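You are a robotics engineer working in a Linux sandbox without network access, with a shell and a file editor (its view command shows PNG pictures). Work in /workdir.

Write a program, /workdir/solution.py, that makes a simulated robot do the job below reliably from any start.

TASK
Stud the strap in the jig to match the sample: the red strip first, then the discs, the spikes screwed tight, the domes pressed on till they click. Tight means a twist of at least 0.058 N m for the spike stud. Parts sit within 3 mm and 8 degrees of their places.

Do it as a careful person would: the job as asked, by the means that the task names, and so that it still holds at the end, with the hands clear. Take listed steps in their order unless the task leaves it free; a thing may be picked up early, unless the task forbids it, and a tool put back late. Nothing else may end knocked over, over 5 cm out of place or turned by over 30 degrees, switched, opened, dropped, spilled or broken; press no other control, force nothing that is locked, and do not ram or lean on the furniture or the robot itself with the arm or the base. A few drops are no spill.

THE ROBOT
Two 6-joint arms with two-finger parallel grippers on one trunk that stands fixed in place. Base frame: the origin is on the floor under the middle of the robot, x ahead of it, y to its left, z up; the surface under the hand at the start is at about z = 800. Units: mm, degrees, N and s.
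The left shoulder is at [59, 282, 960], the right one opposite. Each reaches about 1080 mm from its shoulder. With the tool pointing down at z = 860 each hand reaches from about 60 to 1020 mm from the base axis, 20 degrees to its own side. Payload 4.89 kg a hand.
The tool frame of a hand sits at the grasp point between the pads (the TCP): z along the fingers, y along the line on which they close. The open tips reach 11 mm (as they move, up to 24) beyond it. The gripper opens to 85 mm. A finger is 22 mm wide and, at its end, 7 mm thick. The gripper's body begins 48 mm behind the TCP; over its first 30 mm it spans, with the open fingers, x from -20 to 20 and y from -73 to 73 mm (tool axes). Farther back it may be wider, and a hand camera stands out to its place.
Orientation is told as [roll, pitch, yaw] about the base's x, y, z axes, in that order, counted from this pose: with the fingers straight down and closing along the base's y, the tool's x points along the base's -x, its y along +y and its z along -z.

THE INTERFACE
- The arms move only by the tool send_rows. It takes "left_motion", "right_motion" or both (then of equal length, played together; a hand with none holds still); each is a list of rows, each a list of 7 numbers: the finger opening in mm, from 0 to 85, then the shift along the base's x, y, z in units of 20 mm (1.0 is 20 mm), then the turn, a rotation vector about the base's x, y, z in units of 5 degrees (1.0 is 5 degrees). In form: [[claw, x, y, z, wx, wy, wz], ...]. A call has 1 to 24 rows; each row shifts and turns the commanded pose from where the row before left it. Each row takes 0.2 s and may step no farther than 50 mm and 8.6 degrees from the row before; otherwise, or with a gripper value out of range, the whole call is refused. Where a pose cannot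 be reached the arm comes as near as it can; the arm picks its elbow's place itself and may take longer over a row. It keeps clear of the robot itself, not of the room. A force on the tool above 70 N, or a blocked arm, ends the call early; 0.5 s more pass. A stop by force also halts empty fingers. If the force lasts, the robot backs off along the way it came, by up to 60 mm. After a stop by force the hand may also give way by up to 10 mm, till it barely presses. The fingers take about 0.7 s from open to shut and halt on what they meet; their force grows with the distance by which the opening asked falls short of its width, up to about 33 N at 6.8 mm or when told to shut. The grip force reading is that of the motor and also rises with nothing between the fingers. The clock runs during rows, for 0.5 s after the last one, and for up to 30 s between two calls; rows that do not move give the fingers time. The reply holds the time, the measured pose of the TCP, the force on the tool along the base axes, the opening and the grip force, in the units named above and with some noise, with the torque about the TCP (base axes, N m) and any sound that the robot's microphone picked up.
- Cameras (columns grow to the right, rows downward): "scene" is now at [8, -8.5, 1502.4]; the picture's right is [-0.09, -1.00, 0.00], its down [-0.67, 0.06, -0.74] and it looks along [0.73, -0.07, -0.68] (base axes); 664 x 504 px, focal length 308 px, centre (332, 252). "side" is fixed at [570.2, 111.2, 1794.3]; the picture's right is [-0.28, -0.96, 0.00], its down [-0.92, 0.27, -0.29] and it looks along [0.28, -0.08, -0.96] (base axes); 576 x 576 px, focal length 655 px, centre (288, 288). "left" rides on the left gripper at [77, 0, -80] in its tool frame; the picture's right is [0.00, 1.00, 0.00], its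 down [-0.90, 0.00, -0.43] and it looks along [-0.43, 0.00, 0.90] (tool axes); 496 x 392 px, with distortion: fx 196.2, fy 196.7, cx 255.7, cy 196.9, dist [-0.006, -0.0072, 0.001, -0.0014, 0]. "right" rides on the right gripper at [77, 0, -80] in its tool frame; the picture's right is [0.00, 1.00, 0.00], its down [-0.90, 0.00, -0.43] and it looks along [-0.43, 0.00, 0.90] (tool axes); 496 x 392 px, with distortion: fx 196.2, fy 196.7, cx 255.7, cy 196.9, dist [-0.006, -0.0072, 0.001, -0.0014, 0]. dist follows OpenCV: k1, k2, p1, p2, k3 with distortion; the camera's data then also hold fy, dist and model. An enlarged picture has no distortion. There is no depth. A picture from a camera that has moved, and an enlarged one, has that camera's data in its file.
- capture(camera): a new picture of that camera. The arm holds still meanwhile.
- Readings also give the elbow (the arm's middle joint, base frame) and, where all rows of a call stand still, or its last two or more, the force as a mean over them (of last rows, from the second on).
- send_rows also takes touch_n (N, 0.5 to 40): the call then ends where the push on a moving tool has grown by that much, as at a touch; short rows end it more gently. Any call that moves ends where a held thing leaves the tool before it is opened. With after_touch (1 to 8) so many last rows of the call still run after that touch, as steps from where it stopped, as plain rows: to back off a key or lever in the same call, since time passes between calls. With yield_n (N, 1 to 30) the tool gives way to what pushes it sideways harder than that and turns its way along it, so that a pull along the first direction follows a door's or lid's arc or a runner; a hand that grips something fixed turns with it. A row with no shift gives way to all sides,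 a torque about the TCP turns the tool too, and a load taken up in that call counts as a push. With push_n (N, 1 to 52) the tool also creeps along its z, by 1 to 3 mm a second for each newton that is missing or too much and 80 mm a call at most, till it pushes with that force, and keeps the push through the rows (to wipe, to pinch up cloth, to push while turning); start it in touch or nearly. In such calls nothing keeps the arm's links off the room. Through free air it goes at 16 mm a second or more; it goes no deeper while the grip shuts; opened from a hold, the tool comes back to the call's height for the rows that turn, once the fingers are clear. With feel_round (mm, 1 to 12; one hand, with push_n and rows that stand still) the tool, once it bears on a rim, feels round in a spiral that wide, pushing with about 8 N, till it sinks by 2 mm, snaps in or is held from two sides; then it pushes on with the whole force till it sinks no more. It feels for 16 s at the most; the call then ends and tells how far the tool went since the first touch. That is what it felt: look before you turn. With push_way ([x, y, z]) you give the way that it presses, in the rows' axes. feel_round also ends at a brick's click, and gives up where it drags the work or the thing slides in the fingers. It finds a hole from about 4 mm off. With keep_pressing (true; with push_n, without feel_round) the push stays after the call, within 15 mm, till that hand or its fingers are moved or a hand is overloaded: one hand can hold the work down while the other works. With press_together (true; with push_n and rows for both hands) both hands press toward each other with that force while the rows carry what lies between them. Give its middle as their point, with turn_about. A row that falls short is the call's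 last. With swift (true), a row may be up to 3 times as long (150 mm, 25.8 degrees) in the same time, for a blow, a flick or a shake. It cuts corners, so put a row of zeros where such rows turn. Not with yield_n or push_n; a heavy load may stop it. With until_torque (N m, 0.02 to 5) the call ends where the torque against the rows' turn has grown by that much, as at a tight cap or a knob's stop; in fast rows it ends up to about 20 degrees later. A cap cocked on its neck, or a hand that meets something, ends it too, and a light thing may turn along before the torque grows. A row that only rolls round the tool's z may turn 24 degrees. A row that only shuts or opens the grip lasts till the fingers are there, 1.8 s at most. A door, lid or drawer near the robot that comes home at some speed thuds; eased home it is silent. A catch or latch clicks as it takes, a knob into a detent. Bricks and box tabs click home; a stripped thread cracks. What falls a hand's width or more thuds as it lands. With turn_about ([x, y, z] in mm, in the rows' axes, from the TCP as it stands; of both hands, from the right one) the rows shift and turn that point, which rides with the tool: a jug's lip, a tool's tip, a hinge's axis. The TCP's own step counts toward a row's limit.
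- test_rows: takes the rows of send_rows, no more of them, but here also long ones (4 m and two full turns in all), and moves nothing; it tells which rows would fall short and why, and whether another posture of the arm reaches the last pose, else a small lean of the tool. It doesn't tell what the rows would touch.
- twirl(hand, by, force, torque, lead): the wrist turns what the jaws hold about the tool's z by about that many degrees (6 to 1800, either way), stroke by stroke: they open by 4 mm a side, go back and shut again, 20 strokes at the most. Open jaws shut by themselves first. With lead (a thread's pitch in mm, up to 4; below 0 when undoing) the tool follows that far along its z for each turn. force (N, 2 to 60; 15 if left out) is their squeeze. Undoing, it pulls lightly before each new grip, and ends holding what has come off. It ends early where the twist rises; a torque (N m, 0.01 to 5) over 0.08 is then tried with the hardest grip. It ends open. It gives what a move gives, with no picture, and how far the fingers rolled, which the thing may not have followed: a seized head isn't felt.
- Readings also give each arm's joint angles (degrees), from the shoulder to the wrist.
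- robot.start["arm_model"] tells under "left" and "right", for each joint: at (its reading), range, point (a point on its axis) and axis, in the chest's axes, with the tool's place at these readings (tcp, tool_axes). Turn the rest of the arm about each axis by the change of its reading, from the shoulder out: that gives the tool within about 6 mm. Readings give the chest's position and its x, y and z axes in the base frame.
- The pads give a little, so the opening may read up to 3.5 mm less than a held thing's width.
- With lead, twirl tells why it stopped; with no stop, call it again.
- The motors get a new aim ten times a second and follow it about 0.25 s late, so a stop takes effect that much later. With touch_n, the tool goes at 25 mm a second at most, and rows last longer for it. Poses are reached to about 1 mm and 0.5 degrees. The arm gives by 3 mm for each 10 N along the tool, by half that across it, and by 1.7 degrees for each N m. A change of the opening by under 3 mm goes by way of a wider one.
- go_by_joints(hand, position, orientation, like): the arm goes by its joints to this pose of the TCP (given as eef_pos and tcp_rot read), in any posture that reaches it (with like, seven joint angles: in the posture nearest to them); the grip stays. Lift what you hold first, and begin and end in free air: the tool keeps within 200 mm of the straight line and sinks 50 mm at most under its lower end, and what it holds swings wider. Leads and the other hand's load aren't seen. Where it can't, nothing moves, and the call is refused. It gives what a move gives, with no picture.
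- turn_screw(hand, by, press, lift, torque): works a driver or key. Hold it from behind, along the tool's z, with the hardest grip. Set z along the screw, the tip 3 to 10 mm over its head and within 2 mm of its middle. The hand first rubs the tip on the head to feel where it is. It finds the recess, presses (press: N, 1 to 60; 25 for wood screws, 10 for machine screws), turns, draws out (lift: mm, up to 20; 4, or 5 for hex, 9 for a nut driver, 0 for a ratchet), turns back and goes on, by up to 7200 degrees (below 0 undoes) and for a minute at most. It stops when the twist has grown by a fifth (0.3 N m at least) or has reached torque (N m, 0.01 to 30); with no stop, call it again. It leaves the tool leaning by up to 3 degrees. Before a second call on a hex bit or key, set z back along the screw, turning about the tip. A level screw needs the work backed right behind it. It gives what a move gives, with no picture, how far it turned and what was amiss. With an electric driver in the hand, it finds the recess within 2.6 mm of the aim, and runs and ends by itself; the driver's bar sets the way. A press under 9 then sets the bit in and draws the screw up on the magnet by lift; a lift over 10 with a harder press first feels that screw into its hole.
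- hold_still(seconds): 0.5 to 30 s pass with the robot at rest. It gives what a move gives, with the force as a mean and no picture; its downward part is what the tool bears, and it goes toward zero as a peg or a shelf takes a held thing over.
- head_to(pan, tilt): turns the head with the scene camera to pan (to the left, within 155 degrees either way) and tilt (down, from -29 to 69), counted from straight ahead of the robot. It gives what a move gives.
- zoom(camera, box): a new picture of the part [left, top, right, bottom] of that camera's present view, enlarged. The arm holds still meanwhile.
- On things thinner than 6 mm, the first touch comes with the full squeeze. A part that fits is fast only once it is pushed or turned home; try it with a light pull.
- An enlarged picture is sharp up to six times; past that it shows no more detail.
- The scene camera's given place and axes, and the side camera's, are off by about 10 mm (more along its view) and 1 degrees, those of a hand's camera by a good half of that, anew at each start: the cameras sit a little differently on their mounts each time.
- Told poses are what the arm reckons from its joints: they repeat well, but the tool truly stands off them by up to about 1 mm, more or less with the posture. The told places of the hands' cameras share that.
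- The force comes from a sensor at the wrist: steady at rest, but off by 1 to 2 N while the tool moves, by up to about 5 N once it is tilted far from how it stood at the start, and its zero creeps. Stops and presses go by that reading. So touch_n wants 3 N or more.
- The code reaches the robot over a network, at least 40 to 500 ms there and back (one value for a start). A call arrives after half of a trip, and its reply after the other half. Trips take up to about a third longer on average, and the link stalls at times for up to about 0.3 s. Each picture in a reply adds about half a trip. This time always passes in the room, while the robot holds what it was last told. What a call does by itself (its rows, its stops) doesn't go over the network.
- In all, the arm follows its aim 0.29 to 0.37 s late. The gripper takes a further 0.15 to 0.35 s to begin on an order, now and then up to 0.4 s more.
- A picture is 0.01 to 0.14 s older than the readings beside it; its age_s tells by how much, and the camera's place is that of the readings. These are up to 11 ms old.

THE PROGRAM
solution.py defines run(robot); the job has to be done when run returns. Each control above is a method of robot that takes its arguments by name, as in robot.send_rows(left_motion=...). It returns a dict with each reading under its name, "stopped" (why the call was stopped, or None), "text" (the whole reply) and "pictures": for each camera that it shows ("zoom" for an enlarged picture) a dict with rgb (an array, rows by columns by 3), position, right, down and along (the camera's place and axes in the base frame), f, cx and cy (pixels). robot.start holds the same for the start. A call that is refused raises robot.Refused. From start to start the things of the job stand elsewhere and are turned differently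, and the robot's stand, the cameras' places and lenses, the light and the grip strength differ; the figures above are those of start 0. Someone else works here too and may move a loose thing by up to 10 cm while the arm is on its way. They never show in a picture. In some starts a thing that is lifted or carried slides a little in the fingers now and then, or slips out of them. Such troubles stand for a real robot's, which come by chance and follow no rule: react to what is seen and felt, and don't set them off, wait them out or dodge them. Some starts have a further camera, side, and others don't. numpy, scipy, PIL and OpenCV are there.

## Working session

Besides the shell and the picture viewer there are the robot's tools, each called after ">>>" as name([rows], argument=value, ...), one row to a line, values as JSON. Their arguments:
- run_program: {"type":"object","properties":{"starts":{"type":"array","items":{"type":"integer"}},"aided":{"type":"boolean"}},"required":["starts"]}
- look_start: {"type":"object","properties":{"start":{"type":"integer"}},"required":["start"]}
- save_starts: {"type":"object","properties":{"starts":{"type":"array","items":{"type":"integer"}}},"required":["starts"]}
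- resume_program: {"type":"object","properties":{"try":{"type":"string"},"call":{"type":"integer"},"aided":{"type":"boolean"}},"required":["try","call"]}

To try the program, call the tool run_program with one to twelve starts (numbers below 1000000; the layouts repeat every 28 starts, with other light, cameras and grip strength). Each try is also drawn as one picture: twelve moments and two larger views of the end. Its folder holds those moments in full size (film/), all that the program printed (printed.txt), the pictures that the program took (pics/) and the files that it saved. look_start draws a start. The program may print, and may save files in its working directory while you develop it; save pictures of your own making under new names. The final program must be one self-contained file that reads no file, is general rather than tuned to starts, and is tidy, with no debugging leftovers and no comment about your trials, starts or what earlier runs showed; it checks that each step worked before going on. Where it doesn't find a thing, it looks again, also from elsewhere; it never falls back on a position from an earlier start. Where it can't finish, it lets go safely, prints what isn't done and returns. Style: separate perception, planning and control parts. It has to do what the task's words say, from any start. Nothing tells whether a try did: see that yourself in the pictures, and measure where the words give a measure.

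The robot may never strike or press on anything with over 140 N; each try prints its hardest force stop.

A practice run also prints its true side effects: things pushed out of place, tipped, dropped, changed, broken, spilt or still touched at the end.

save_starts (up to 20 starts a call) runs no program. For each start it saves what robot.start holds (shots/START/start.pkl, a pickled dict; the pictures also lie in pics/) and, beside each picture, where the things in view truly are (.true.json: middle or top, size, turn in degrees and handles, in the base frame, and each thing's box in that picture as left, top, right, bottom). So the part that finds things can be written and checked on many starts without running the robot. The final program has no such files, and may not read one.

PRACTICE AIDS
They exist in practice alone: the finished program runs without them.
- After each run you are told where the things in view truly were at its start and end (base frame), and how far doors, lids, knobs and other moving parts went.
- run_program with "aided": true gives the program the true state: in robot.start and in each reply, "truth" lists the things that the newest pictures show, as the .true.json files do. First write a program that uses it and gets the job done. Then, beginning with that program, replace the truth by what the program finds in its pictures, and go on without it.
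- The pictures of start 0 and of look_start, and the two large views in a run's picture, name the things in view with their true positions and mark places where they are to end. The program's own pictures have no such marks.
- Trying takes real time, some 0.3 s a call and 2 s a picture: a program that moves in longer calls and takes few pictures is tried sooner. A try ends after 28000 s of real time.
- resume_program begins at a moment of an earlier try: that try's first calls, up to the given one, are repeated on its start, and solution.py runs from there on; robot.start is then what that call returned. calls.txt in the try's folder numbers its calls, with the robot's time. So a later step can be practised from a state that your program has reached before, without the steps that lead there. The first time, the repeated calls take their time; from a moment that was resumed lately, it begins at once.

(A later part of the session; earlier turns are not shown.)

```bash
cd /workdir; cat src/f_job.py
```

```text
# ---------------------------------------------------------------- the job

CLEAR_SIGHT = 0.2       # the least agreement of a part that is seen from close by
LIKELY_SIGHT = 0.29     # of one that is worth a closer look at once
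FAINT_SIGHT = 0.17      # and of one that is worth it when nothing better turns up
TILE = 114.0
PARK_HEIGHT = 280.0
MOST_TRIES = 12         # for each part


class Scout:
    """Moves the hands' cameras about, and keeps what is known of the workplace."""

    def __init__(self, robot):
        self.link = Link(robot)
        self.hands = [Hand(self.link, side) for side in ("left", "right")]
        self.arms = [hand.arm for hand in self.hands]
        self.hand = None    # the one over the board; the other is parked
        self.board = None
        self.sample, self.posts, self.seats, self.loose = [], [], [], []

    # -- what stands where

    def standing(self):
        return self.sample + self.posts + [seat for seat in self.seats if seat.filled] + self.loose

    def open_seats(self, shape, colour=None):
        return [seat for seat in self.seats if seat.shape is shape and not seat.filled and colour in (None, seat.colour)]

    def missing(self, shapes):
        return any(len(self.open_seats(shape)) > sum(part.shape is shape for part in self.loose) for shape in shapes)

    def ground(self):
        """The heights of whatever a loose part may lie on."""
        return Terrain(self.board, [seat for seat in self.seats if seat.filled and seat.shape not in STUDS]).height

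    # -- getting about

    def park(self, hand):
        outside = np.sign(hand.arm.base[1])
        place = flat(hand.arm.base) + 470 * direction(25 * outside) + UP * (TABLE_HEIGHT + PARK_HEIGHT)
        climb = max(place[2] - 100 - hand.pose.origin[2], 0.0)
        hand.move(hand.pose.shifted(UP * climb), Pose(place, tool_axes(25 * outside)))

    def use(self, arm):
        hand = self.hands[self.arms.index(arm)]
        if self.hand not in (None, hand):
            self.park(self.hand)
        self.hand = hand
        return hand

    def use_handiest(self, point):
        """Work on with the hand that gets over a point most easily, if any does."""
        def ease(arm):
            reach = min(arm.slack(Pose(point + UP * 60, TOOL_DOWN)), 0.0)
            return reach - abs(point[1] - arm.base[1]) / 4 + 60 * (arm is self.hand.arm)

        arms = [arm for arm in self.arms if viewing_pose(arm, point, 50.0) and viewing_pose(arm, point, 135.0)]
        return self.use(max(arms, key=ease)) if arms else None

    def _bulk(self):
        """The opening and the load with which the hand needs room."""
        grip = self.hand.grip
        return (grip.width, grip.surface) if grip else (max(self.hand.claw, self.hand.opening), None)

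    def travel(self, goal):
        terrain = Terrain(self.board, self.standing(), margin=8)
        self.hand.move(*route(self.hand.arm, terrain, self.hand.pose, goal, *self._bulk()))

    def open_wide(self):
        """Open the empty fingers, once they are above everything near."""
        hand = self.hand
        if hand.grip is None and hand.claw < WIDE_OPEN:
            lack = 4.0 - Terrain(self.board, self.standing(), margin=30).clearance(hand.pose, hand.claw)
            if lack > 0:
                hand.move(hand.pose.shifted(UP * lack))
            hand.claw = WIDE_OPEN

    def views(self, targets, width, height, rolls=(-50.0, 0.0, 50.0)):
        """Pictures of some points from several sides, as the hand rolls above them."""
        hand, centre = self.hand, np.mean(targets, axis=0)
        tool = viewing_pose(hand.arm, centre, height)
        if tool is None:
            raise Setback("a place is too far away to look at")
        self.open_wide()
        rolls = sorted(rolls, reverse=hand.arm.roll(hand.pose) > 0)
        terrain = Terrain(self.board, self.standing(), margin=8)
        lift = max(7.0 - terrain.clearance(hand.arm.with_roll(tool, roll), *self._bulk())
                   for roll in np.linspace(rolls[0], rolls[-1], 7))
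        self.travel(hand.arm.with_roll(tool, rolls[0]).shifted(UP * max(lift, 0.0)))
        pictures = []
        for roll in rolls:
            if pictures and hand.roll_to(roll, rest=1):
                raise Setback("the hand was stopped while it looked")
            pictures += [hand.look(target, width) for target in targets]
        return pictures

    # -- getting to know the workplace

    def prepare(self):
        for hand in self.hands:
            self.park(hand)
        self.find_board()
        for hand in sorted(self.hands, key=lambda hand: gap(hand.arm.base, self.board.to_world(DISC_RESTS[0]))):
            self.use(hand.arm)
            persist(self.calibrate)
            if not self.seats:
                persist(self.read_sample)
                self.search((DISC,), self.board.to_world(np.mean(DISC_RESTS, axis=0)), 1)
        self.search(STUDS, self.board.to_world(STUD_AREA), 9)

    def find_board(self):
        for pan, tilt in ((0, 43), (25, 43), (-25, 43), (0, 55)):
            centre = np.array([700.0, 0.0, TABLE_HEIGHT + BOARD_THICKNESS])
            pose, score = match_plan(BOARD_PLAN, self.link.look_around(pan, tilt), centre, 400, 8, np.arange(0, 360, 6))
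            if score > 0.45:
                self.board = pose
                return
        raise Setback("the board is nowhere to be seen")

    def overview(self, attempt):
        """One picture of the whole jig, another one for each attempt."""
        return self.views([self.board.origin], 900, 170 + 25 * attempt, rolls=(15.0 * attempt * (-1) ** attempt,))[0]

    def calibrate(self, attempt):
        """Find out how the hand's camera sits on its mount, by the look of the posts and the feel of the strap."""
        hand, yaws = self.hand, bearing(self.board.axes[:, 0]) + np.arange(-6, 7)
        strap = match_plan(BOARD_PLAN, self.overview(attempt), self.board.origin + UP * STRAP_TOP, 60, 3, yaws)[0]
        if not self.seats:
            self.move_board(strap.shifted(-UP * STRAP_TOP))
        pictures, spread = [], 50.0 - 10 * attempt
        for along in (-51, 51):
            first, second, third = self.views([strap.to_world([along, 0, 6])], 150, 70, (-spread, 0.0, spread))
            pictures += [second, first, third]
        sightings, strap = track_posts(pictures, strap)
        felt = self.feel_strap(strap)
        hand.mount_error, strap, _ = fit_mount(sightings, Pose(flat(strap.origin) + UP * felt, strap.axes))
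        if self.seats:
            hand.height_error = felt - STRAP_TOP - self.board.origin[2]
        else:
            self.move_board(strap.shifted(-UP * STRAP_TOP))

    def feel_strap(self, strap):
        """Touch the strap between two posts; gives its height."""
        hand = self.hand
        spot = min(strap.to_world(np.outer([-1.5, 1.5], X_AXIS) * PITCH), key=lambda p: gap(p, hand.arm.base))
        across = min(bearing(strap.axes[:, 1]) + np.array([0, 180]), key=lambda h: -direction(h) @ flat(spot - hand.arm.base))
        tool = hand.arm.stretched(Pose(spot + UP * (fingertip(0.0) + 5), tool_axes(across)))
        hand.claw = 0.0
        self.travel(tool.shifted(UP * 30))
        touched = hand.lower_to(tool, beyond=20.0)
        felt = lowest_corner(hand.pose, 0.0)
        hand.rise(25.0)
        if not touched or abs(felt - strap.origin[2]) > 8.0:
            raise Setback("the strap was not felt where it was expected")
        return felt

    def read_sample(self, attempt):
        """See what belongs on each post."""
        targets = self.board.to_world(SAMPLE + np.outer([-80, 0, 80], X_AXIS) + UP * 15)
        pictures = self.views(targets, 125, 85, (-35.0 - 12 * attempt, 35.0 - 12 * attempt))
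        strip = find_near(STRIP, self.board @ Pose(SAMPLE + UP * STRAP_TOP), pictures, 9, (3, 3, 2, 0.5, 0.5, 1), (-1, 0, 1))
        rows = [read_post(strip.pose @ Pose(X_AXIS * offset + UP * STRIP.height), pictures) for offset in POST_OFFSETS]
        if strip.score < 0.1 or any(row[-1].score < 0.15 for row in rows):
            raise Setback("the sample could not be made out")
        strap = self.board @ Pose(UP * STRAP_TOP)
        self.sample, self.seats = sum(rows, []), [Seat(STRIP, strap, stub=POST_TOP[SPIKE] - STRAP_TOP)]
        for offset, row in zip(POST_OFFSETS, rows):
            length, level = POST_TOP[row[-1].shape] - STRAP_TOP, STRIP.height
            self.posts.append(Part(posts([length]), strap @ Pose(X_AXIS * offset)))
            for part in row:
                self.seats.append(Seat(part.shape, strap @ Pose(X_AXIS * offset + UP * level), colour=part.colour, stub=length - level))
                level += part.shape.height

    def move_board(self, pose):
        """Take the board, and all that is fixed to it, to be at another pose."""
        change, self.board = pose @ self.board.inverse(), pose
        for part in self.sample + self.posts + self.seats:
            part.pose = change @ part.pose

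    def locate_row(self):
        """Move the seats to where the bare posts are now seen."""
        row = posts([post.shape.height for post in self.posts], POST_OFFSETS)
        strap = self.board @ Pose(UP * STRAP_TOP)
        pictures = self.views(strap.to_world([[-68, 0, 6], [68, 0, 6]]), 120, 70, (-45.0, 0.0, 45.0))
        seen = find_near(row, strap, pictures, 7, (2, 2, 3, 0.05, 0.3, 1), (-1.4, -0.7, 0, 0.7, 1.4))
        if seen.score < CLEAR_SIGHT:
            raise Setback("the posts could not be made out")
        self.move_board(Pose(flat(seen.pose.origin) + UP * self.board.origin[2], upright(bearing(seen.pose.axes[:, 0]))))

    def locate_post(self, seat):
        """Move the seats by as much as one post is now seen off its place."""
        pictures = self.views([seat.pose.origin + UP * seat.stub / 2], 55, seat.stub / 2 + 50)
        seen = find_near(posts([seat.stub]), seat.pose, pictures, 5, (1.5, 1.5, 1.5, 0.01, 0.01, 0.01))
        if seen.score < CLEAR_SIGHT:
            raise Setback("a post could not be made out")
        self.move_board(self.board.shifted(flat(seen.pose.origin - seat.pose.origin)))

    # -- finding loose parts

    def search(self, shapes, around, most):
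        """Look for what is missing, in ever wider circles, and at last at whatever faintly seemed to be it."""
        places = self.board.to_local(around) * [1, 1, 0] + grid(4 * TILE, TILE)
        places = self.board.to_world(places[(np.abs(places[:, :2] - (-90, 0)) < (430, 280)).all(1)])
        doubts = []
        for tile in sorted(places, key=lambda place: gap(place, around))[:most]:
            if self.missing(shapes) and self.use_handiest(tile):
                sightings = search_parts(shapes, self.views([tile + UP * 5], 175, 130), tile, TILE / 2 + 3, self.ground(), 10)
                doubts += [seen for seen in sightings if FAINT_SIGHT < seen.score <= LIKELY_SIGHT]
                self.follow_up([seen for seen in sightings if seen.score > LIKELY_SIGHT], shapes)
        self.follow_up(doubts, shapes)

    def follow_up(self, sightings, shapes):
        for seen in sorted(sightings, key=lambda seen: -seen.score):
            if self.missing(shapes) and self.is_new(seen) and self.use_handiest(seen.middle):
                self.note(seen)

    def search_strip(self, attempt):
        def on_sample(places):
            return (np.abs(self.board.to_local(places) - SAMPLE)[..., :2] < (135, 24)).all(-1)

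        self.use_handiest(self.board.origin)
        centre = self.board.origin + UP * REST_HEIGHT
        pose, score = match_plan(STRIP_PLAN, self.overview(attempt % 4), centre, 220, 4, np.arange(0, 180, 2), on_sample)
        self.loose.append(Part(STRIP, pose, score))

    def is_new(self, seen):
        alike = STUDS if seen.shape in STUDS else (seen.shape,)
        return all(gap(seen.middle, known.middle) > 11 for known in self.standing() if known.shape in alike)

    def note(self, guess):
        """Look closely at where a part seems to be, and keep it in mind if it is there."""
        self.loose.append(guess)
        try:
            seen = self.look_closely(guess)
        finally:
            self.loose.remove(guess)
        if seen and self.is_new(seen):
            self.loose.append(seen)
            return seen
        return None

    def look_closely(self, part):
        """The part as it shows from close by, or None."""
        if part.shape is STRIP:
            pictures = self.views(part.pose.to_world([[-62, 0, 3], [62, 0, 3]]), 150, 80, (-45.0, 0.0, 45.0))
            seen = find_near(STRIP, part.pose, pictures, 9, (3, 3, 3, 2, 2, 2), np.arange(-2, 2.1, 0.5), (-8, -4, 0, 4))
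            return seen if seen.score > CLEAR_SIGHT else None
        pictures, ground = self.views([part.middle], 60, 55), self.ground()
        sightings = search_parts(STUDS if part.shape in STUDS else (DISC,), pictures, part.middle, 12, ground, 2)
        sightings = [seen for seen in sightings if seen.score > CLEAR_SIGHT]
        if not sightings:
            return None
        seen = min(sightings, key=lambda seen: gap(seen.middle, part.middle) - 30 * seen.score)
        afloat = seen.shape.lowest(seen.pose) - ground(seen.middle)
        if abs(afloat) < 3.0:
            seen.pose = seen.pose.shifted(UP * (np.clip(afloat, 0.0, 1.0) - afloat))
        if seen.shape is DISC:
            seen.colour = disc_colour(seen.pose, pictures)
        return seen


def persist(step, attempts=3):
    """Do a step, and again in another way if it does not work out."""
    for attempt in range(attempts):
        try:
            return step(attempt)
        except Setback as setback:
            print(f"setback: {setback}")
            if attempt == attempts - 1:
                raise


class Job(Scout):
    """Mounts the parts in their order."""

    def __init__(self, robot):
        super().__init__(robot)
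        self.lost_at = None
        self.as_taken = None
        self.faults = []

    def mount_all(self, shape):
        setbacks = 0
        for _ in range(MOST_TRIES * len(self.open_seats(shape))):
            if not self.open_seats(shape):
                return
            try:
                self.advance(shape, setbacks)
                setbacks = 0
            except Setback as setback:
                print(f"setback: {setback}")
                setbacks += 1
                self.recover()
        if self.open_seats(shape):
            raise Setback(f"too many tries at the {shape.name}s")

    def advance(self, shape, setbacks):
        """Bring one part to its seat, or a step nearer to it."""
        if self.missing((shape,)) and shape is STRIP:
            self.search_strip(setbacks)
        elif self.missing((shape,)):
            around = self.board.to_world(STUD_AREA) if self.lost_at is None else self.lost_at
            self.search(STUDS if shape in STUDS else (shape,), around, 5 + 4 * setbacks)
        part, move = self.choose([part for part in self.loose if part.shape is shape], self.arms, setbacks)
        if move is None:
            self.loose = [part for part in self.loose if part.shape is not shape]
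            raise Setback(f"there is no {shape.name} that a hand can get at")
        hand = self.use(move.pick.arm)
        if shape is STRIP:
            self.locate_row()
        self.loose.remove(part)
        self.lost_at = part.middle
        part = self.note(part)
        if part is None or part.shape is not shape:
            raise Setback(f"a {shape.name} is no longer where it was")
        part, move = self.choose([part], [hand.arm], setbacks)
        if move is None:
            raise Setback(f"the {hand.side} hand cannot get at the {shape.name}")
        self.take(part, move.pick)
        if move.seat:
            self.fit(move)
        else:
            self.put_down(move)

    def choose(self, parts, arms, setbacks):
        """The part that is best moved next by one of these arms, and its move; setbacks make the choice freer."""
        planners = [Planner(self.arms, self.board, part, self.standing(), max(setbacks - 1, 0)) for part in parts]
        for plan in (Planner.direct_move, Planner.preparing_move):
            options = [(planner.part, plan(planner, arms, self.open_seats(planner.part.shape, planner.part.colour)))
                       for planner in planners if self.open_seats(planner.part.shape, planner.part.colour)]
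            options = [(part, move) for part, move in options if move]
            if options:
                return min(options, key=lambda option: option[1].cost + 0.7 * (option[1].pick.arm is not self.hand.arm))
        return None, None

    def take(self, part, pick):
        hand = self.hand
        hand.claw = pick.grip.width + APPROACH_ROOM
        self.travel(pick.tool.shifted(UP * (part.hull[:, 2].max() + 7 - lowest_corner(pick.tool, hand.claw))))
        if hand.lower_to(pick.tool) and hand.pose.origin[2] > pick.tool.origin[2] + 2.0:
            raise Setback(f"the fingers met something above the {part.shape.name}")
        hand.settle(Pose(flat(pick.tool.origin) + UP * hand.pose.origin[2], pick.tool.axes))
        hand.grip = Grip.closing_on(part, hand.pose)
        hand.set_claw(0.0)
        if not hand.holding:
            raise Setback(f"the fingers did not close on the {part.shape.name}")
        self.loose.remove(part)
        self.as_taken = hand.look_at_load(hand.grip.pose)
        if part.shape is STRIP:
            hand.grip = hand.grip.aligned_with(self.as_taken.pose)
        if hand.feel(8.0, step=2.0, force=6.0):
            self.loose.append(part)
            hand.let_go()
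            raise Setback(f"the {part.shape.name} did not come up")

    def check_load(self):
        """Make sure that the part sits between the pads as it did when it was taken."""
        hand, before = self.hand, self.as_taken
        self.lost_at = hand.held.origin
        if not hand.holding:
            raise Setback(f"the {before.shape.name} slipped out")
        now = hand.look_at_load(before.pose)
        if np.linalg.norm(now.middle - before.middle) > 0.9 or angle_between(now.pose.z, before.pose.z) > 5.0:
            raise Setback(f"the {before.shape.name} slid in the fingers")

    def put_down(self, move):
        hand, grip = self.hand, self.hand.grip
        tool = grip.tool_on(move.spot, move.heading, move.tilt)
        self.travel(tool.shifted(UP * 12))
        hand.lower_to(tool, beyond=6.0)
        part = Part(grip.shape, grip.shape.resting(move.spot, upright(move.heading, -move.tilt * (abs(move.tilt) > 30))))
        hand.let_go()
        self.loose.append(part)

    def fit(self, move):
        """Put the held part over its post and make it fast."""
        hand, seat = self.hand, move.seat
        grip, shape = hand.grip, seat.shape
        for _ in range(3):
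            if shape is not STRIP:
                self.locate_post(seat)
            tool = self.tool_at(seat, move.heading)
            self.travel(tool.shifted(UP * (seat.stub + 4.0)))
            self.check_load()
            hand.settle(tool.shifted(UP * (seat.stub + 3.0)))
            hand.feel(tool.origin[2] - 2.0 - hand.pose.origin[2])
            if self.make_fast(seat, tool):
                break
            hand.rise(seat.stub + 4.0 - (hand.pose.origin[2] - tool.origin[2]))
        else:
            raise Setback(f"the {shape.name} would not go on its post")
        hand.let_go()
        seat.filled = True
        self.inspect(seat)

    def tool_at(self, seat, heading):
        """The tool pose at which the held part is home on its seat."""
        hand, foot = self.hand, seat.pose.origin
        if seat.shape is SPIKE:
            axes = hand.arm.with_roll(screwing_pose(hand.arm, foot), -STROKE).axes
            return Pose(foot - axes @ hand.grip.pose.origin, axes)
        if seat.shape is STRIP:
            heading = bearing(seat.pose.axes[:, 0] * np.sign(direction(heading) @ seat.pose.axes[:, 0]))
        return hand.grip.tool_for(foot, heading)

    def make_fast(self, seat, tool):
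        """Tells whether the part has gone over its post and, if it is a stud, is now fast on it."""
        hand = self.hand
        proud = hand.pose.origin[2] - tool.origin[2]
        if seat.shape is SPIKE:
            return self.screw(seat, tool)
        if seat.shape is DOME:
            return proud < seat.stub - 1.8 and self.click()
        return proud < max(hand.grip.fall(), 0.0) + 2.0

    def click(self):
        for force in (12.0, 20.0):
            self.hand.press(force)
            if self.hand.tug():
                return True
        return False

    def screw(self, seat, tool):
        hand = self.hand
        hand.rise(-0.7)
        hand.stroke()
        if not hand.tug():
            hand.set_claw(0.0)
            return False
        axis = Pose(seat.pose.origin - tool.z * hand.grip.pose.origin[2], tool.axes)
        travel = seat.stub - THREAD_ENTRY
        turns = travel / THREAD_PITCH
        snug = False
        for stroke in range(1, int(2.5 * turns)):
            hand.go_back(axis.shifted(UP * max(travel - THREAD_PITCH * stroke, 0.5)))
            if snug or stroke > turns + 2:
                if hand.tighten() > TIGHT_TWIST + 0.015:
                    return True
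                snug = False
            else:
                snug = hand.stroke()
        self.faults.append("tightening a spike")
        return True

    def inspect(self, seat):
        """Look whether a part sits on its seat."""
        shape = seat.shape
        if shape is STRIP:
            pictures = self.views(seat.pose.to_world([[-62, 0, 3], [62, 0, 3]]), 150, 80, (-40.0, 40.0))
        else:
            pictures = self.views([seat.middle], 60, 55, (-40.0, 40.0))
        seen = find_near(shape, seat.pose, pictures, 4, (2, 2, 3, 4, 4, 2), heights=(0, 2, 4))
        if seen.score < CLEAR_SIGHT or not sits_on(seen, seat):
            seat.filled = False
            self.lost_at = seat.middle
            if seen.score > CLEAR_SIGHT:
                seen.colour = seat.colour
                self.loose.append(seen)
            raise Setback(f"the {shape.name} does not sit on its seat")

    def recover(self):
        """Free the hand after a setback."""
        hand = self.hand
        for _ in range(2):
            try:
                if hand.holding and not hand.feel(10.0, step=2.5, force=6.0):
                    return self.put_down(self.way_back())
            except Setback as setback:
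                print(f"setback: {setback}")
        if hand.claw < WIDE_OPEN:
            hand.let_go()

    def way_back(self):
        """A move that puts the held part down somewhere."""
        hand = self.hand
        pick = Pick(hand.arm, hand.pose, hand.grip, 0.0)
        planner = Planner([hand.arm], self.board, Part(hand.grip.shape, hand.held), self.standing())
        if hand.grip.shape is STRIP:
            along = bearing(self.board.axes[:, 0] * np.sign(hand.held.axes[:, 0] @ self.board.axes[:, 0]))
            return Move(pick, along, 0.0, spot=self.board.to_world(STRIP_REST))
        tilt = 0.0 if hand.grip.pose.tilt > 135 else 88.0 * np.sign(hand.held.axes[2, 0])
        for spot in planner.free_spots:
            move = planner.setting_down(pick, spot, tilt=tilt)
            if move:
                return move
        raise Setback(f"there is no room to put the {hand.grip.shape.name} down")


def sits_on(part, seat):
    offset = part.pose.origin - seat.pose.origin
    return np.hypot(*offset[:2]) < 3.0 and abs(offset[2]) < 1.8 and part.pose.tilt < (1.0 if part.shape is STRIP else 7.0)


def run(robot):
    job = Job(robot)
    try:
        job.prepare()
        for shape in (STRIP, DISC, SPIKE, DOME):
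            job.mount_all(shape)
    except Setback as setback:
        print(f"gave up: {setback}")
    undone = [seat.shape.name for seat in job.seats if not seat.filled] if job.seats else ["the whole job"]
    undone += job.faults
    print("not done: " + ", ".join(undone) if undone else "the strap is studded like the sample")
    try:
        if job.hand:
            job.park(job.hand)
    except Setback as setback:
        print(f"setback: {setback}")
```

```bash
cd /workdir; ls runs | tail -20; ls runs/019_start22 ; grep -n "dome" runs/019_start22/log.txt | head -5; awk '/take .* dome/{f=1} f' runs/019_start22/log.txt | cut -c1-210 | head -90
```

```text
018_start17
018_start19
018_start22
018_start26
018_start3
018_start5
018_start7
018_start9
019_start1
019_start11
019_start17
019_start2
019_start22
019_start23
019_start25
019_start3
019_start4
019_start5
019_start6
019_start9
calls.txt
film
film.png
log.txt
pics
printed.txt
rec.pkl
solution.py
5:[  38|  65|c30] sample [835.75   9.66 809.51] ['brass', 'spike 0.44', 'dome 0.42', 'teal', 'spike 0.38', 'dome 0.46', 'teal', 'spike 0.39', 'dome 0.47', 'brass', 'spike 0.45']
14:[  95| 160|c79] search ['spike', 'dome'] [-250.  -30.    0.] 9
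16:[ 121| 207|c103]   close left guess dome 0.40 t2 [-295. -108.] -> dome 0.37 at [-294.5 -108.8    7.1] tilt 2 err [-0.1  0.5  0.6] true tilt 0
18:[ 154| 257|c133]   close left guess dome 0.44 t176 [-334.  -79.] -> dome 0.45 at [-333.5  -79.6   -1.9] tilt 179 err [-0.8  0.4  0.7] true tilt 180
19:[ 167| 278|c145]   close left guess dome 0.39 t1 [-156.   54.] -> dome 0.45 at [-155.9   53.6    7. ] tilt 2 err [-0.1  0.4  0.5] true tilt 0
[1779|4021|c1254] take left dome lean -0 head -0 x 0.1 hold 1.9
[1788|4033|c1260]   load 0.27 d [0.31 0.09 0.  ] [ 0.1 -0.3 -0.1] true (array([-0.3, -0.5, -0.6]), 1, 69.0) g14.0/43 F[ 0.1 -0.8  1. ]
[1790|4038|c1261]   taken g14.0/43 F[ 0.2 -0.7 -0.1] [ 0.06 -0.   25.49]
[1796|4054|c1267]    locate_post 0.32 [-0.35 -0.14  0.19]
[1796|4054|c1267]   strap [835.0, 10.0, 817.0] board [834.52  10.62]
[1800|4063|c1269]   load 0.32 d [ 0.44 -0.2   0.01] [ 0.1 -1.1 -0.1] true (array([-0.1, -0.7, -1.3]), 2, 9.0) g14.0/43 F[ 0.6 -0.8  0.5]
[1804|4073|c1271]       ! stopped in row 10 (left hand): the force on the tool changed by as much as was asked; the commanded pose now lies on the row's line, as far along as the tool got snap
[1804|4073|c1271]   down at -68.0 off [ 0.4  -0.04  0.47] [0.1 0.2 0.2] lean 1.2 g14.0/43 F[ 0.5 -0.8  0.8]
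[1809|4093|c1274]   tug False g14.0/43 F[ 0.1 -1.   3.5]
[1814|4115|c1277]   tug False g14.0/43 F[ 1.7 -0.8 10.1]
[1814|4115|c1277]   fast False
[1816|4122|c1278]       !  pop
[1822|4138|c1284]    locate_post 0.35 [ 0.48 -0.03  0.03]
[1822|4138|c1284]   strap [835.0, 10.0, 817.0] board [835.   10.6]
[1826|4147|c1286]   load 0.31 d [ 0.34 -0.1   0.  ] [-0.  -0.  -0.1] true (array([-0.4, -0.2, -0.8]), 0, 10.0) g14.0/43 F[ 0.6 -0.4  0.8]
[1830|4159|c1288]       ! stopped in row 11 (left hand): the force on the tool changed by as much as was asked; the commanded pose now lies on the row's line, as far along as the tool got snap
[1830|4159|c1288]   down at -68.0 off [ 0.22 -0.21  0.57] [-0.1  0.2  0.1] lean 1.2 g14.0/43 F[ 0.2 -0.3 -0.7]
[1835|4179|c1291]   tug False g14.0/43 F[-0.7 -0.6  3. ]
[1841|4201|c1294]   tug False g14.0/43 F[-1.8  0.5  8.6]
[1841|4201|c1294]   fast False
[1843|4208|c1295]       !  pop
[1849|4225|c1301]    locate_post 0.35 [-0.15 -0.05 -0.32]
[1849|4225|c1301]   strap [835.0, 10.0, 817.0] board [834.85  10.55]
[1853|4234|c1303]   load 0.32 d [ 0.22 -0.1   0.  ] [ 0.2  0.6 -0.1] true (array([ 0.3, -0.5, -1. ]), 0, 11.0) g14.0/43 F[ 0.4 -0.5  1.1]
[1856|4245|c1305]       ! stopped in row 10 (left hand): the force on the tool changed by as much as was asked; the commanded pose now lies on the row's line, as far along as the tool got snap
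[1856|4245|c1305]   down at -68.0 off [ 0.07 -0.26  0.37] [0.1 0.  0.2] lean 1.2 g14.0/43 F[ 0.2 -0.9  1.3]
[1862|4267|c1308]   tug False g14.0/43 F[-0.5 -1.   3.2]
[1867|4289|c1311]   tug False g14.0/43 F[ 0.8 -0.4  9.7]
[1867|4289|c1311]   fast False
[1868|4294|c1312]       !  pop
[1868|4294|c1312] >>> setback: the dome would not go on its post
[1870|4298|c1313] put down [-45.  60.] head 345 tilt 0 fall -1.0
[1886|4327|c1325]   close left guess dome 0.45 t2 [-155.   55.] -> dome 0.40 at [-155.6   54.3    7.1] tilt 2 err [-0.4 -0.   0.6] true tilt 0
[1886|4327|c1325] take left dome lean -0 head -30 x 0.1 hold 1.9
[1894|4337|c1330]   load 0.30 d [-0.12 -0.1   0.  ] [ 0.  -0.3  0. ] true (array([ 0.4, -1. , -0.6]), 0, 167.0) g14.0/43 F[ 0.3 -0.9  0.9]
[1896|4340|c1331]   taken g14.0/43 F[ 0.1 -1.   0.3] [ 0.43 -0.   25.32]
[1902|4353|c1337]    locate_post 0.36 [-0.64  0.21 -0.07]
[1902|4353|c1337]   strap [835.0, 10.0, 817.0] board [834.2   10.77]
[1906|4362|c1339]   load 0.32 d [-0.5  -0.09  0.  ] [-0.   0.2  0.1] true (array([ 0.2, -0.5, -0.2]), 1, 137.0) g14.0/43 F[ 0.2 -1.   0.9]
[1910|4371|c1341]       ! stopped in row 10 (left hand): the force on the tool changed by as much as was asked; the commanded pose now lies on the row's line, as far along as the tool got snap
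[1910|4371|c1341]   down at -68.0 off [ 0.18 -0.17  0.43] [ 0.  -0.1 -0.2] lean 1.0 g14.0/43 F[ 0.  -0.1  0.8]
[1915|4389|c1344]   tug False g14.0/42 F[-0.2 -0.7  2.9]
[1920|4409|c1347]   tug False g14.0/43 F[-1.2 -0.3  9.4]
[1920|4409|c1347]   fast False
[1922|4413|c1348]       !  pop
[1926|4424|c1354]    locate_post 0.33 [ 0.44 -0.13 -0.18]
[1926|4424|c1354]   strap [835.0, 10.0, 817.0] board [834.64  10.63]
[1930|4431|c1356]   load 0.28 d [-0.29 -0.19  0.  ] [-0.1  0.7  0.1] true (array([ 0.1, -0.7, -0.6]), 0, 137.0) g14.0/43 F[ 0.1 -0.9  1.3]
[1934|4440|c1358]       ! stopped in row 10 (left hand): the force on the tool changed by as much as was asked; the commanded pose now lies on the row's line, as far along as the tool got snap
[1934|4440|c1358]   down at -68.0 off [0.24 0.07 0.43] [-0.1  0.2  0.2] lean 1.0 g14.0/43 F[-0.2 -0.6  0.1]
[1939|4460|c1361]   tug False g14.0/43 F[ 1.5 -1.5  3.9]
[1945|4479|c1365]   tug True g14.0/42 F[ 0.8 -0.7  1.2]
[1945|4479|c1365]   fast True
[1953|4492|c1372]   inspect dome 0.48 at [-67.9  -0.   14.3] tilt 0 err [-0.2  0.6  0.8] true tilt 0 off [-0.07 -0.04  0.43] tilt 0.4
[1958|4502|c1378]   close left guess dome 1.00 t0 [-45.  60.] -> dome 0.47 at [-45.1  60.4   6.9] tilt 1 err [0.2 0.5 0.4] true tilt 0
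[1958|4502|c1378] take left dome lean -0 head -15 x 0.0 hold 1.9
[1967|4512|c1384]   load 0.36 d [-0.29  0.11  0.  ] [ 0.1  0.1 -0. ] true (array([ 0.8, -0.6, -0.4]), 0, 57.0) g14.0/43 F[ 0.1 -1.1  1.3]
[1968|4515|c1385]   taken g14.0/43 F[ 0.  -0.7  0.4] [-0.23 -0.   25.69]
[1974|4528|c1391]    locate_post 0.28 [ 0.42 -0.08 -0.33]
[1974|4528|c1391]   strap [835.0, 10.0, 817.0] board [835.06  10.55]
[1978|4535|c1393]   load 0.31 d [0.08 0.02 0.  ] [0.1 0.6 0. ] true (array([ 0.1, -0.2, -1.2]), 1, 27.0) g14.0/43 F[ 0.4 -1.3  0.8]
[1981|4544|c1395]       ! stopped in row 10 (left hand): the force on the tool changed by as much as was asked; the commanded pose now lies on the row's line, as far along as the tool got snap
[1981|4544|c1395]   down at -0.0 off [-0.27 -0.14  0.37] [ 0.1  0.1 -0.2] lean 0.7 g14.0/42 F[0.2 0.1 0.8]
[1986|4562|c1398]   tug False g14.0/43 F[-0.2 -1.   3.4]
[1992|4581|c1401]   tug False g14.0/43 F[ 1.1 -0.1  9.3]
[1992|4581|c1401]   fast False
[1993|4585|c1402]       !  pop
[1998|4598|c1408]    locate_post 0.34 [-0.57  0.07 -0.09]
[1998|4598|c1408]   strap [835.0, 10.0, 817.0] board [834.49  10.61]
[2002|4606|c1410]   load 0.32 d [-0.31 -0.16  0.  ] [-0.  1. -0.] true (array([ 0.4, -1.1, -0.9]), 0, 27.0) g14.0/43 F[ 0.2 -1.5  1.5]
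[2007|4617|c1413]       ! stopped in row 11 (left hand): the force on the tool changed by as much as was asked; the commanded pose now lies on the row's line, as far along as the tool got snap
[2007|4617|c1413]   down at -0.0 off [0.   0.2  0.37] [ 0.1 -0.1  0.2] lean 0.7 g14.0/43 F[ 0.  -1.7 -0.5]
[2012|4635|c1416]   tug False g14.0/43 F[ 0.3 -0.9  3.7]
[2018|4655|c1420]   tug True g14.0/42 F[ 0.6 -1.4  0.9]
[2018|4655|c1420]   fast True
[2025|4667|c1427]   inspect dome 0.44 at [ 0.1  0.5 14.3] tilt 0 err [-0.   0.5  0.8] true tilt 0 off [ 0.45 -0.1   0.45] tilt 0.3
[2032|4677|c1433]   close left guess dome 0.45 t179 [-333.  -78.] -> dome 0.46 at [-332.5  -78.1   -1.9] tilt 179 err [-0.6  0.4  0.7] true tilt 180
[2032|4677|c1433] take left dome lean 29 head -0 x -3.9 hold 2.2
[2041|4688|c1439]   load 0.32 d [ 0.26  0.2  -0.13] [-0.2  0.5  0.2] true (array([ 0.6, -0.2, -0.7]), 179, 18.0) g14.0/43 F[ 1.7 -0.9  0.8]
[2043|4691|c1440]   taken g14.0/42 F[ 1.2 -1.6  0.1] [-3.5  0.  17.9]
[2043|4691|c1440] put down [-270.  -75.] head 300 tilt 90 fall 2.6
[2062|4728|c1453]   close left guess dome 1.00 t90 [-270.  -75.] -> dome 0.45 at [-269.9  -74.5    7.1] tilt 90 err [-0.1  0.8  0.6] true tilt 90
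[2062|4728|c1453] take left dome lean 16 head -60 x -7.2 hold 2.5
[2072|4740|c1458]   load 0.39 d [0.54 0.11 0.  ] [ 0. -0.  0.] true (array([ 0.2, -0.7, -0.6]), 90, 30.0) g14.0/43 F[-0.5 -0.8  1.1]
[2073|4743|c1459]   taken g14.0/43 F[-0.2 -0.7  0.5] [-7.26  0.   22.55]
[2073|4743|c1459] put down [-270.  -75.] head 285 tilt 14 fall 2.4
[2091|4778|c1471]   close left guess dome 1.00 t0 [-270.  -75.] -> dome 0.47 at [-268.6  -74.3    6.9] tilt 1 err [0.  0.4 0.4] true tilt 0
[2091|4778|c1471] take left dome lean -0 head -0 x 0.0 hold 1.9
[2099|4788|c1476]   load 0.36 d [-0.17  0.39  0.  ] [-0.1 -0.2  0. ] true (array([-0. , -0.3, -0.4]), 0, 90.0) g14.4/43 F[ 0.3 -0.8  1. ]
[2101|4790|c1477]   taken g14.4/43 F[ 0.5 -0.8  0.2] [ 0.17  0.   26.17]
```

```bash
cd /workdir; awk '/take .* spike/{f=1} f' runs/019_start22/log.txt | cut -c1-170 | head -48; sed -n 455,475p runs/019_start22/calls.txt | cut -c1-250
```

```text
[ 434| 806|c379] take left spike lean -0 head 15 x 0.0 hold 2.0
[ 442| 816|c384]   load 0.39 d [-0.04  0.22  0.  ] [-0.1 -0.  -0.1] true (array([ 0.2, -0.5, -0.6]), 0, -100.0) g12.5/43 F[ 0.2 -0.3  0.6]
[ 444| 818|c385]   taken g12.5/43 F[-0.1 -0.3 -0.6] [ 0.19 -0.   25.6 ]
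[ 450| 831|c391]    locate_post 0.35 [-0.47  0.85  0.21]
[ 450| 831|c391]   strap [835.0, 10.0, 817.0] board [835.04  10.64]
[ 458| 843|c394]   load 0.37 d [-1.21 -0.11  0.  ] [-0.2 -0.1  0. ] true (array([-0.3, -0. , -0.1]), 0, 37.0) g12.5/43 F[-0.3  0.5  0.4]
[ 458| 843|c394] >>> setback: the spike slid in the fingers
[ 460| 846|c395] put down [-120.   60.] head 345 tilt 0 fall -1.2
[ 478| 876|c407]   close left guess spike 0.31 t1 [-172.  -45.] -> spike 0.29 at [-171.6  -44.7   13.1] tilt 1 err [-0.1  0.4  0.7] true tilt 0
[ 478| 876|c407] take left spike lean -0 head -0 x 0.1 hold 2.1
[ 486| 884|c412]   load 0.38 d [-0.23  0.18  0.  ] [-0.2 -0.9 -0. ] true (array([ 0.1, -0.2, -0.6]), 0, -115.0) g12.5/43 F[-0.5  0.1  0.6]
[ 488| 887|c413]   taken g12.5/43 F[-0.5 -0.2 -0.8] [ 0.11  0.   25.4 ]
[ 494| 898|c419]    locate_post 0.38 [ 0.14 -0.12 -0.45]
[ 494| 898|c419]   strap [835.0, 10.0, 817.0] board [835.18  10.53]
[ 501| 908|c422]   load 0.37 d [-0.86 -0.18  0.  ] [-0.5 -0.7  0.1] true (array([-0.6, -0. , -0.6]), 0, 38.0) g12.5/44 F[ 0.1 -0.2 -0.1]
[ 504| 917|c424]   down at -102.0 off [-0.02 -0.17  3.95] [ 0.1  0.2 -0.2] lean 0.0 g12.5/43 F[ 0.1 -0.4  1. ]
[ 511| 952|c427]   stroke False roll 165 twist -0.01 [835.8  112.8  849.26] g12.5/22 F[ 0.2  0.4 -0.3]
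[ 514| 967|c430]   tug True g12.5/22 F[-0.1  0.2 -0.4]
[ 524| 996|c434]   stroke False roll 165 twist -0.02 [835.6  112.7  849.26] g12.5/20 F[ 0.1 -0.2 -0.6]
[ 538|1035|c440]   stroke False roll 165 twist -0.03 [835.7  112.5  848.06] g12.5/19 F[ 0.  -0.8  0. ]
[ 550|1078|c445]   stroke False roll 165 twist -0.01 [835.6  112.6  848.16] g12.5/19 F[-0.3 -0.5 -0.3]
[ 561|1115|c450]   stroke False roll 165 twist -0.01 [835.7  112.6  847.06] g12.5/19 F[-0.4 -0.4 -0.4]
[ 573|1151|c455]   stroke False roll 165 twist -0.02 [835.5  112.7  846.46] g12.0/19 F[ 0.3 -0.3  0.1]
[ 583|1180|c460]   stroke True roll 33 twist -0.00 [835.6  112.8  846.36] g12.0/21 F[-0.1 -0.2 -0.5]
[ 596|1210|c470]   tighten -0.007 roll -160 g12.5/42 F[-0.1 -0.3  0.2]
[ 608|1238|c480]   tighten -0.003 roll -161 g12.5/43 F[-0.2 -0.4  0.3]
[ 620|1265|c490]   tighten -0.013 roll -164 g12.5/43 F[-0.6 -0.4  0.1]
[ 631|1293|c500]   tighten -0.020 roll -164 g12.5/43 F[-0.1 -0.3 -0.4]
[ 643|1321|c510]   tighten -0.010 roll -163 g12.5/43 F[ 0.  -1.1  0.3]
[ 654|1349|c520]   tighten -0.020 roll -163 g12.5/44 F[-0.3 -0.5  0.1]
[ 666|1380|c530]   tighten -0.020 roll -163 g12.5/43 F[-0.1 -0.5  0.1]
[ 666|1380|c530]   fast True
[ 676|1392|c537]   inspect spike 0.37 at [-102.9   -0.2   23.7] tilt 0 err [0.3 0.4 0.2] true tilt 0 off [-0.24  0.79 -0.28] tilt 0.5
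[ 681|1401|c543]   close left guess spike 1.00 t0 [-120.   60.] -> spike 0.39 at [-121.2   60.3   13. ] tilt 0 err [-0.1  0.5  0.6] true tilt 0
[ 681|1401|c543] take left spike lean -0 head -0 x -0.0 hold 2.0
[ 689|1411|c548]   load 0.38 d [-0.17  0.3  -0.  ] [ 0.2  0.5 -0. ] true (array([ 0.1,  0.3, -0.5]), 0, -130.0) g12.5/43 F[-0.5 -0.4  0.2]
[ 691|1414|c549]   taken g12.5/43 F[-0.1 -0.4 -0.7] [-0.12 -0.   26.41]
[ 696|1426|c555]    locate_post 0.33 [-0.07  0.58  0.03]
[ 696|1426|c555]   strap [835.0, 11.0, 817.0] board [835.11  11.1 ]
[ 703|1443|c558]   load 0.19 d [2.42 0.35 0.03] [ 1.5  7.  -0.1] true (array([ 0. , -0.1, -0.2]), 0, 18.0) g12.5/43 F[ 0.4 -0.3  0. ]
[ 703|1443|c558] >>> setback: the spike slid in the fingers
[ 705|1448|c559] put down [-45.  60.] head 345 tilt 0 fall -2.1
[ 724|1482|c571]   close left guess spike 0.35 t2 [-213.   -5.] -> spike 0.33 at [-213.7   -4.7   13.2] tilt 2 err [0.1 0.8 0.7] true tilt 0
[ 724|1482|c571] take left spike lean -0 head 45 x 0.0 hold 2.1
[ 734|1494|c577]   load 0.38 d [ 0.18  0.41 -0.  ] [ 0.7 -0.1  0.1] true (array([ 0. ,  0. , -0.7]), 0, -166.0) g12.5/42 F[ 0.  -0.2  0.5]
[ 736|1497|c578]   taken g12.5/43 F[-0.3 -0.3  0. ] [-0.56 -0.   25.97]
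[ 742|1510|c584]    locate_post 0.37 [-0.02  0.16  0.29]
[ 742|1510|c584]   strap [835.0, 11.0, 817.0] board [835.09  11.27]
455 572.7 s send_rows
456 574.0 s send_rows
457 577.8 s send_rows
458 578.9 s send_rows
459 580.2 s send_rows
460 582.9 s send_rows
461 584.3 s send_rows
462 586.8 s send_rows
463 587.9 s send_rows
464 589.1 s send_rows
465 590.2 s send_rows
466 591.5 s send_rows
467 592.9 s send_rows
468 594.0 s send_rows
469 595.1 s send_rows
470 596.3 s send_rows
471 598.1 s send_rows
472 599.0 s send_rows
473 600.2 s send_rows
474 601.3 s send_rows
475 602.5 s send_rows
```

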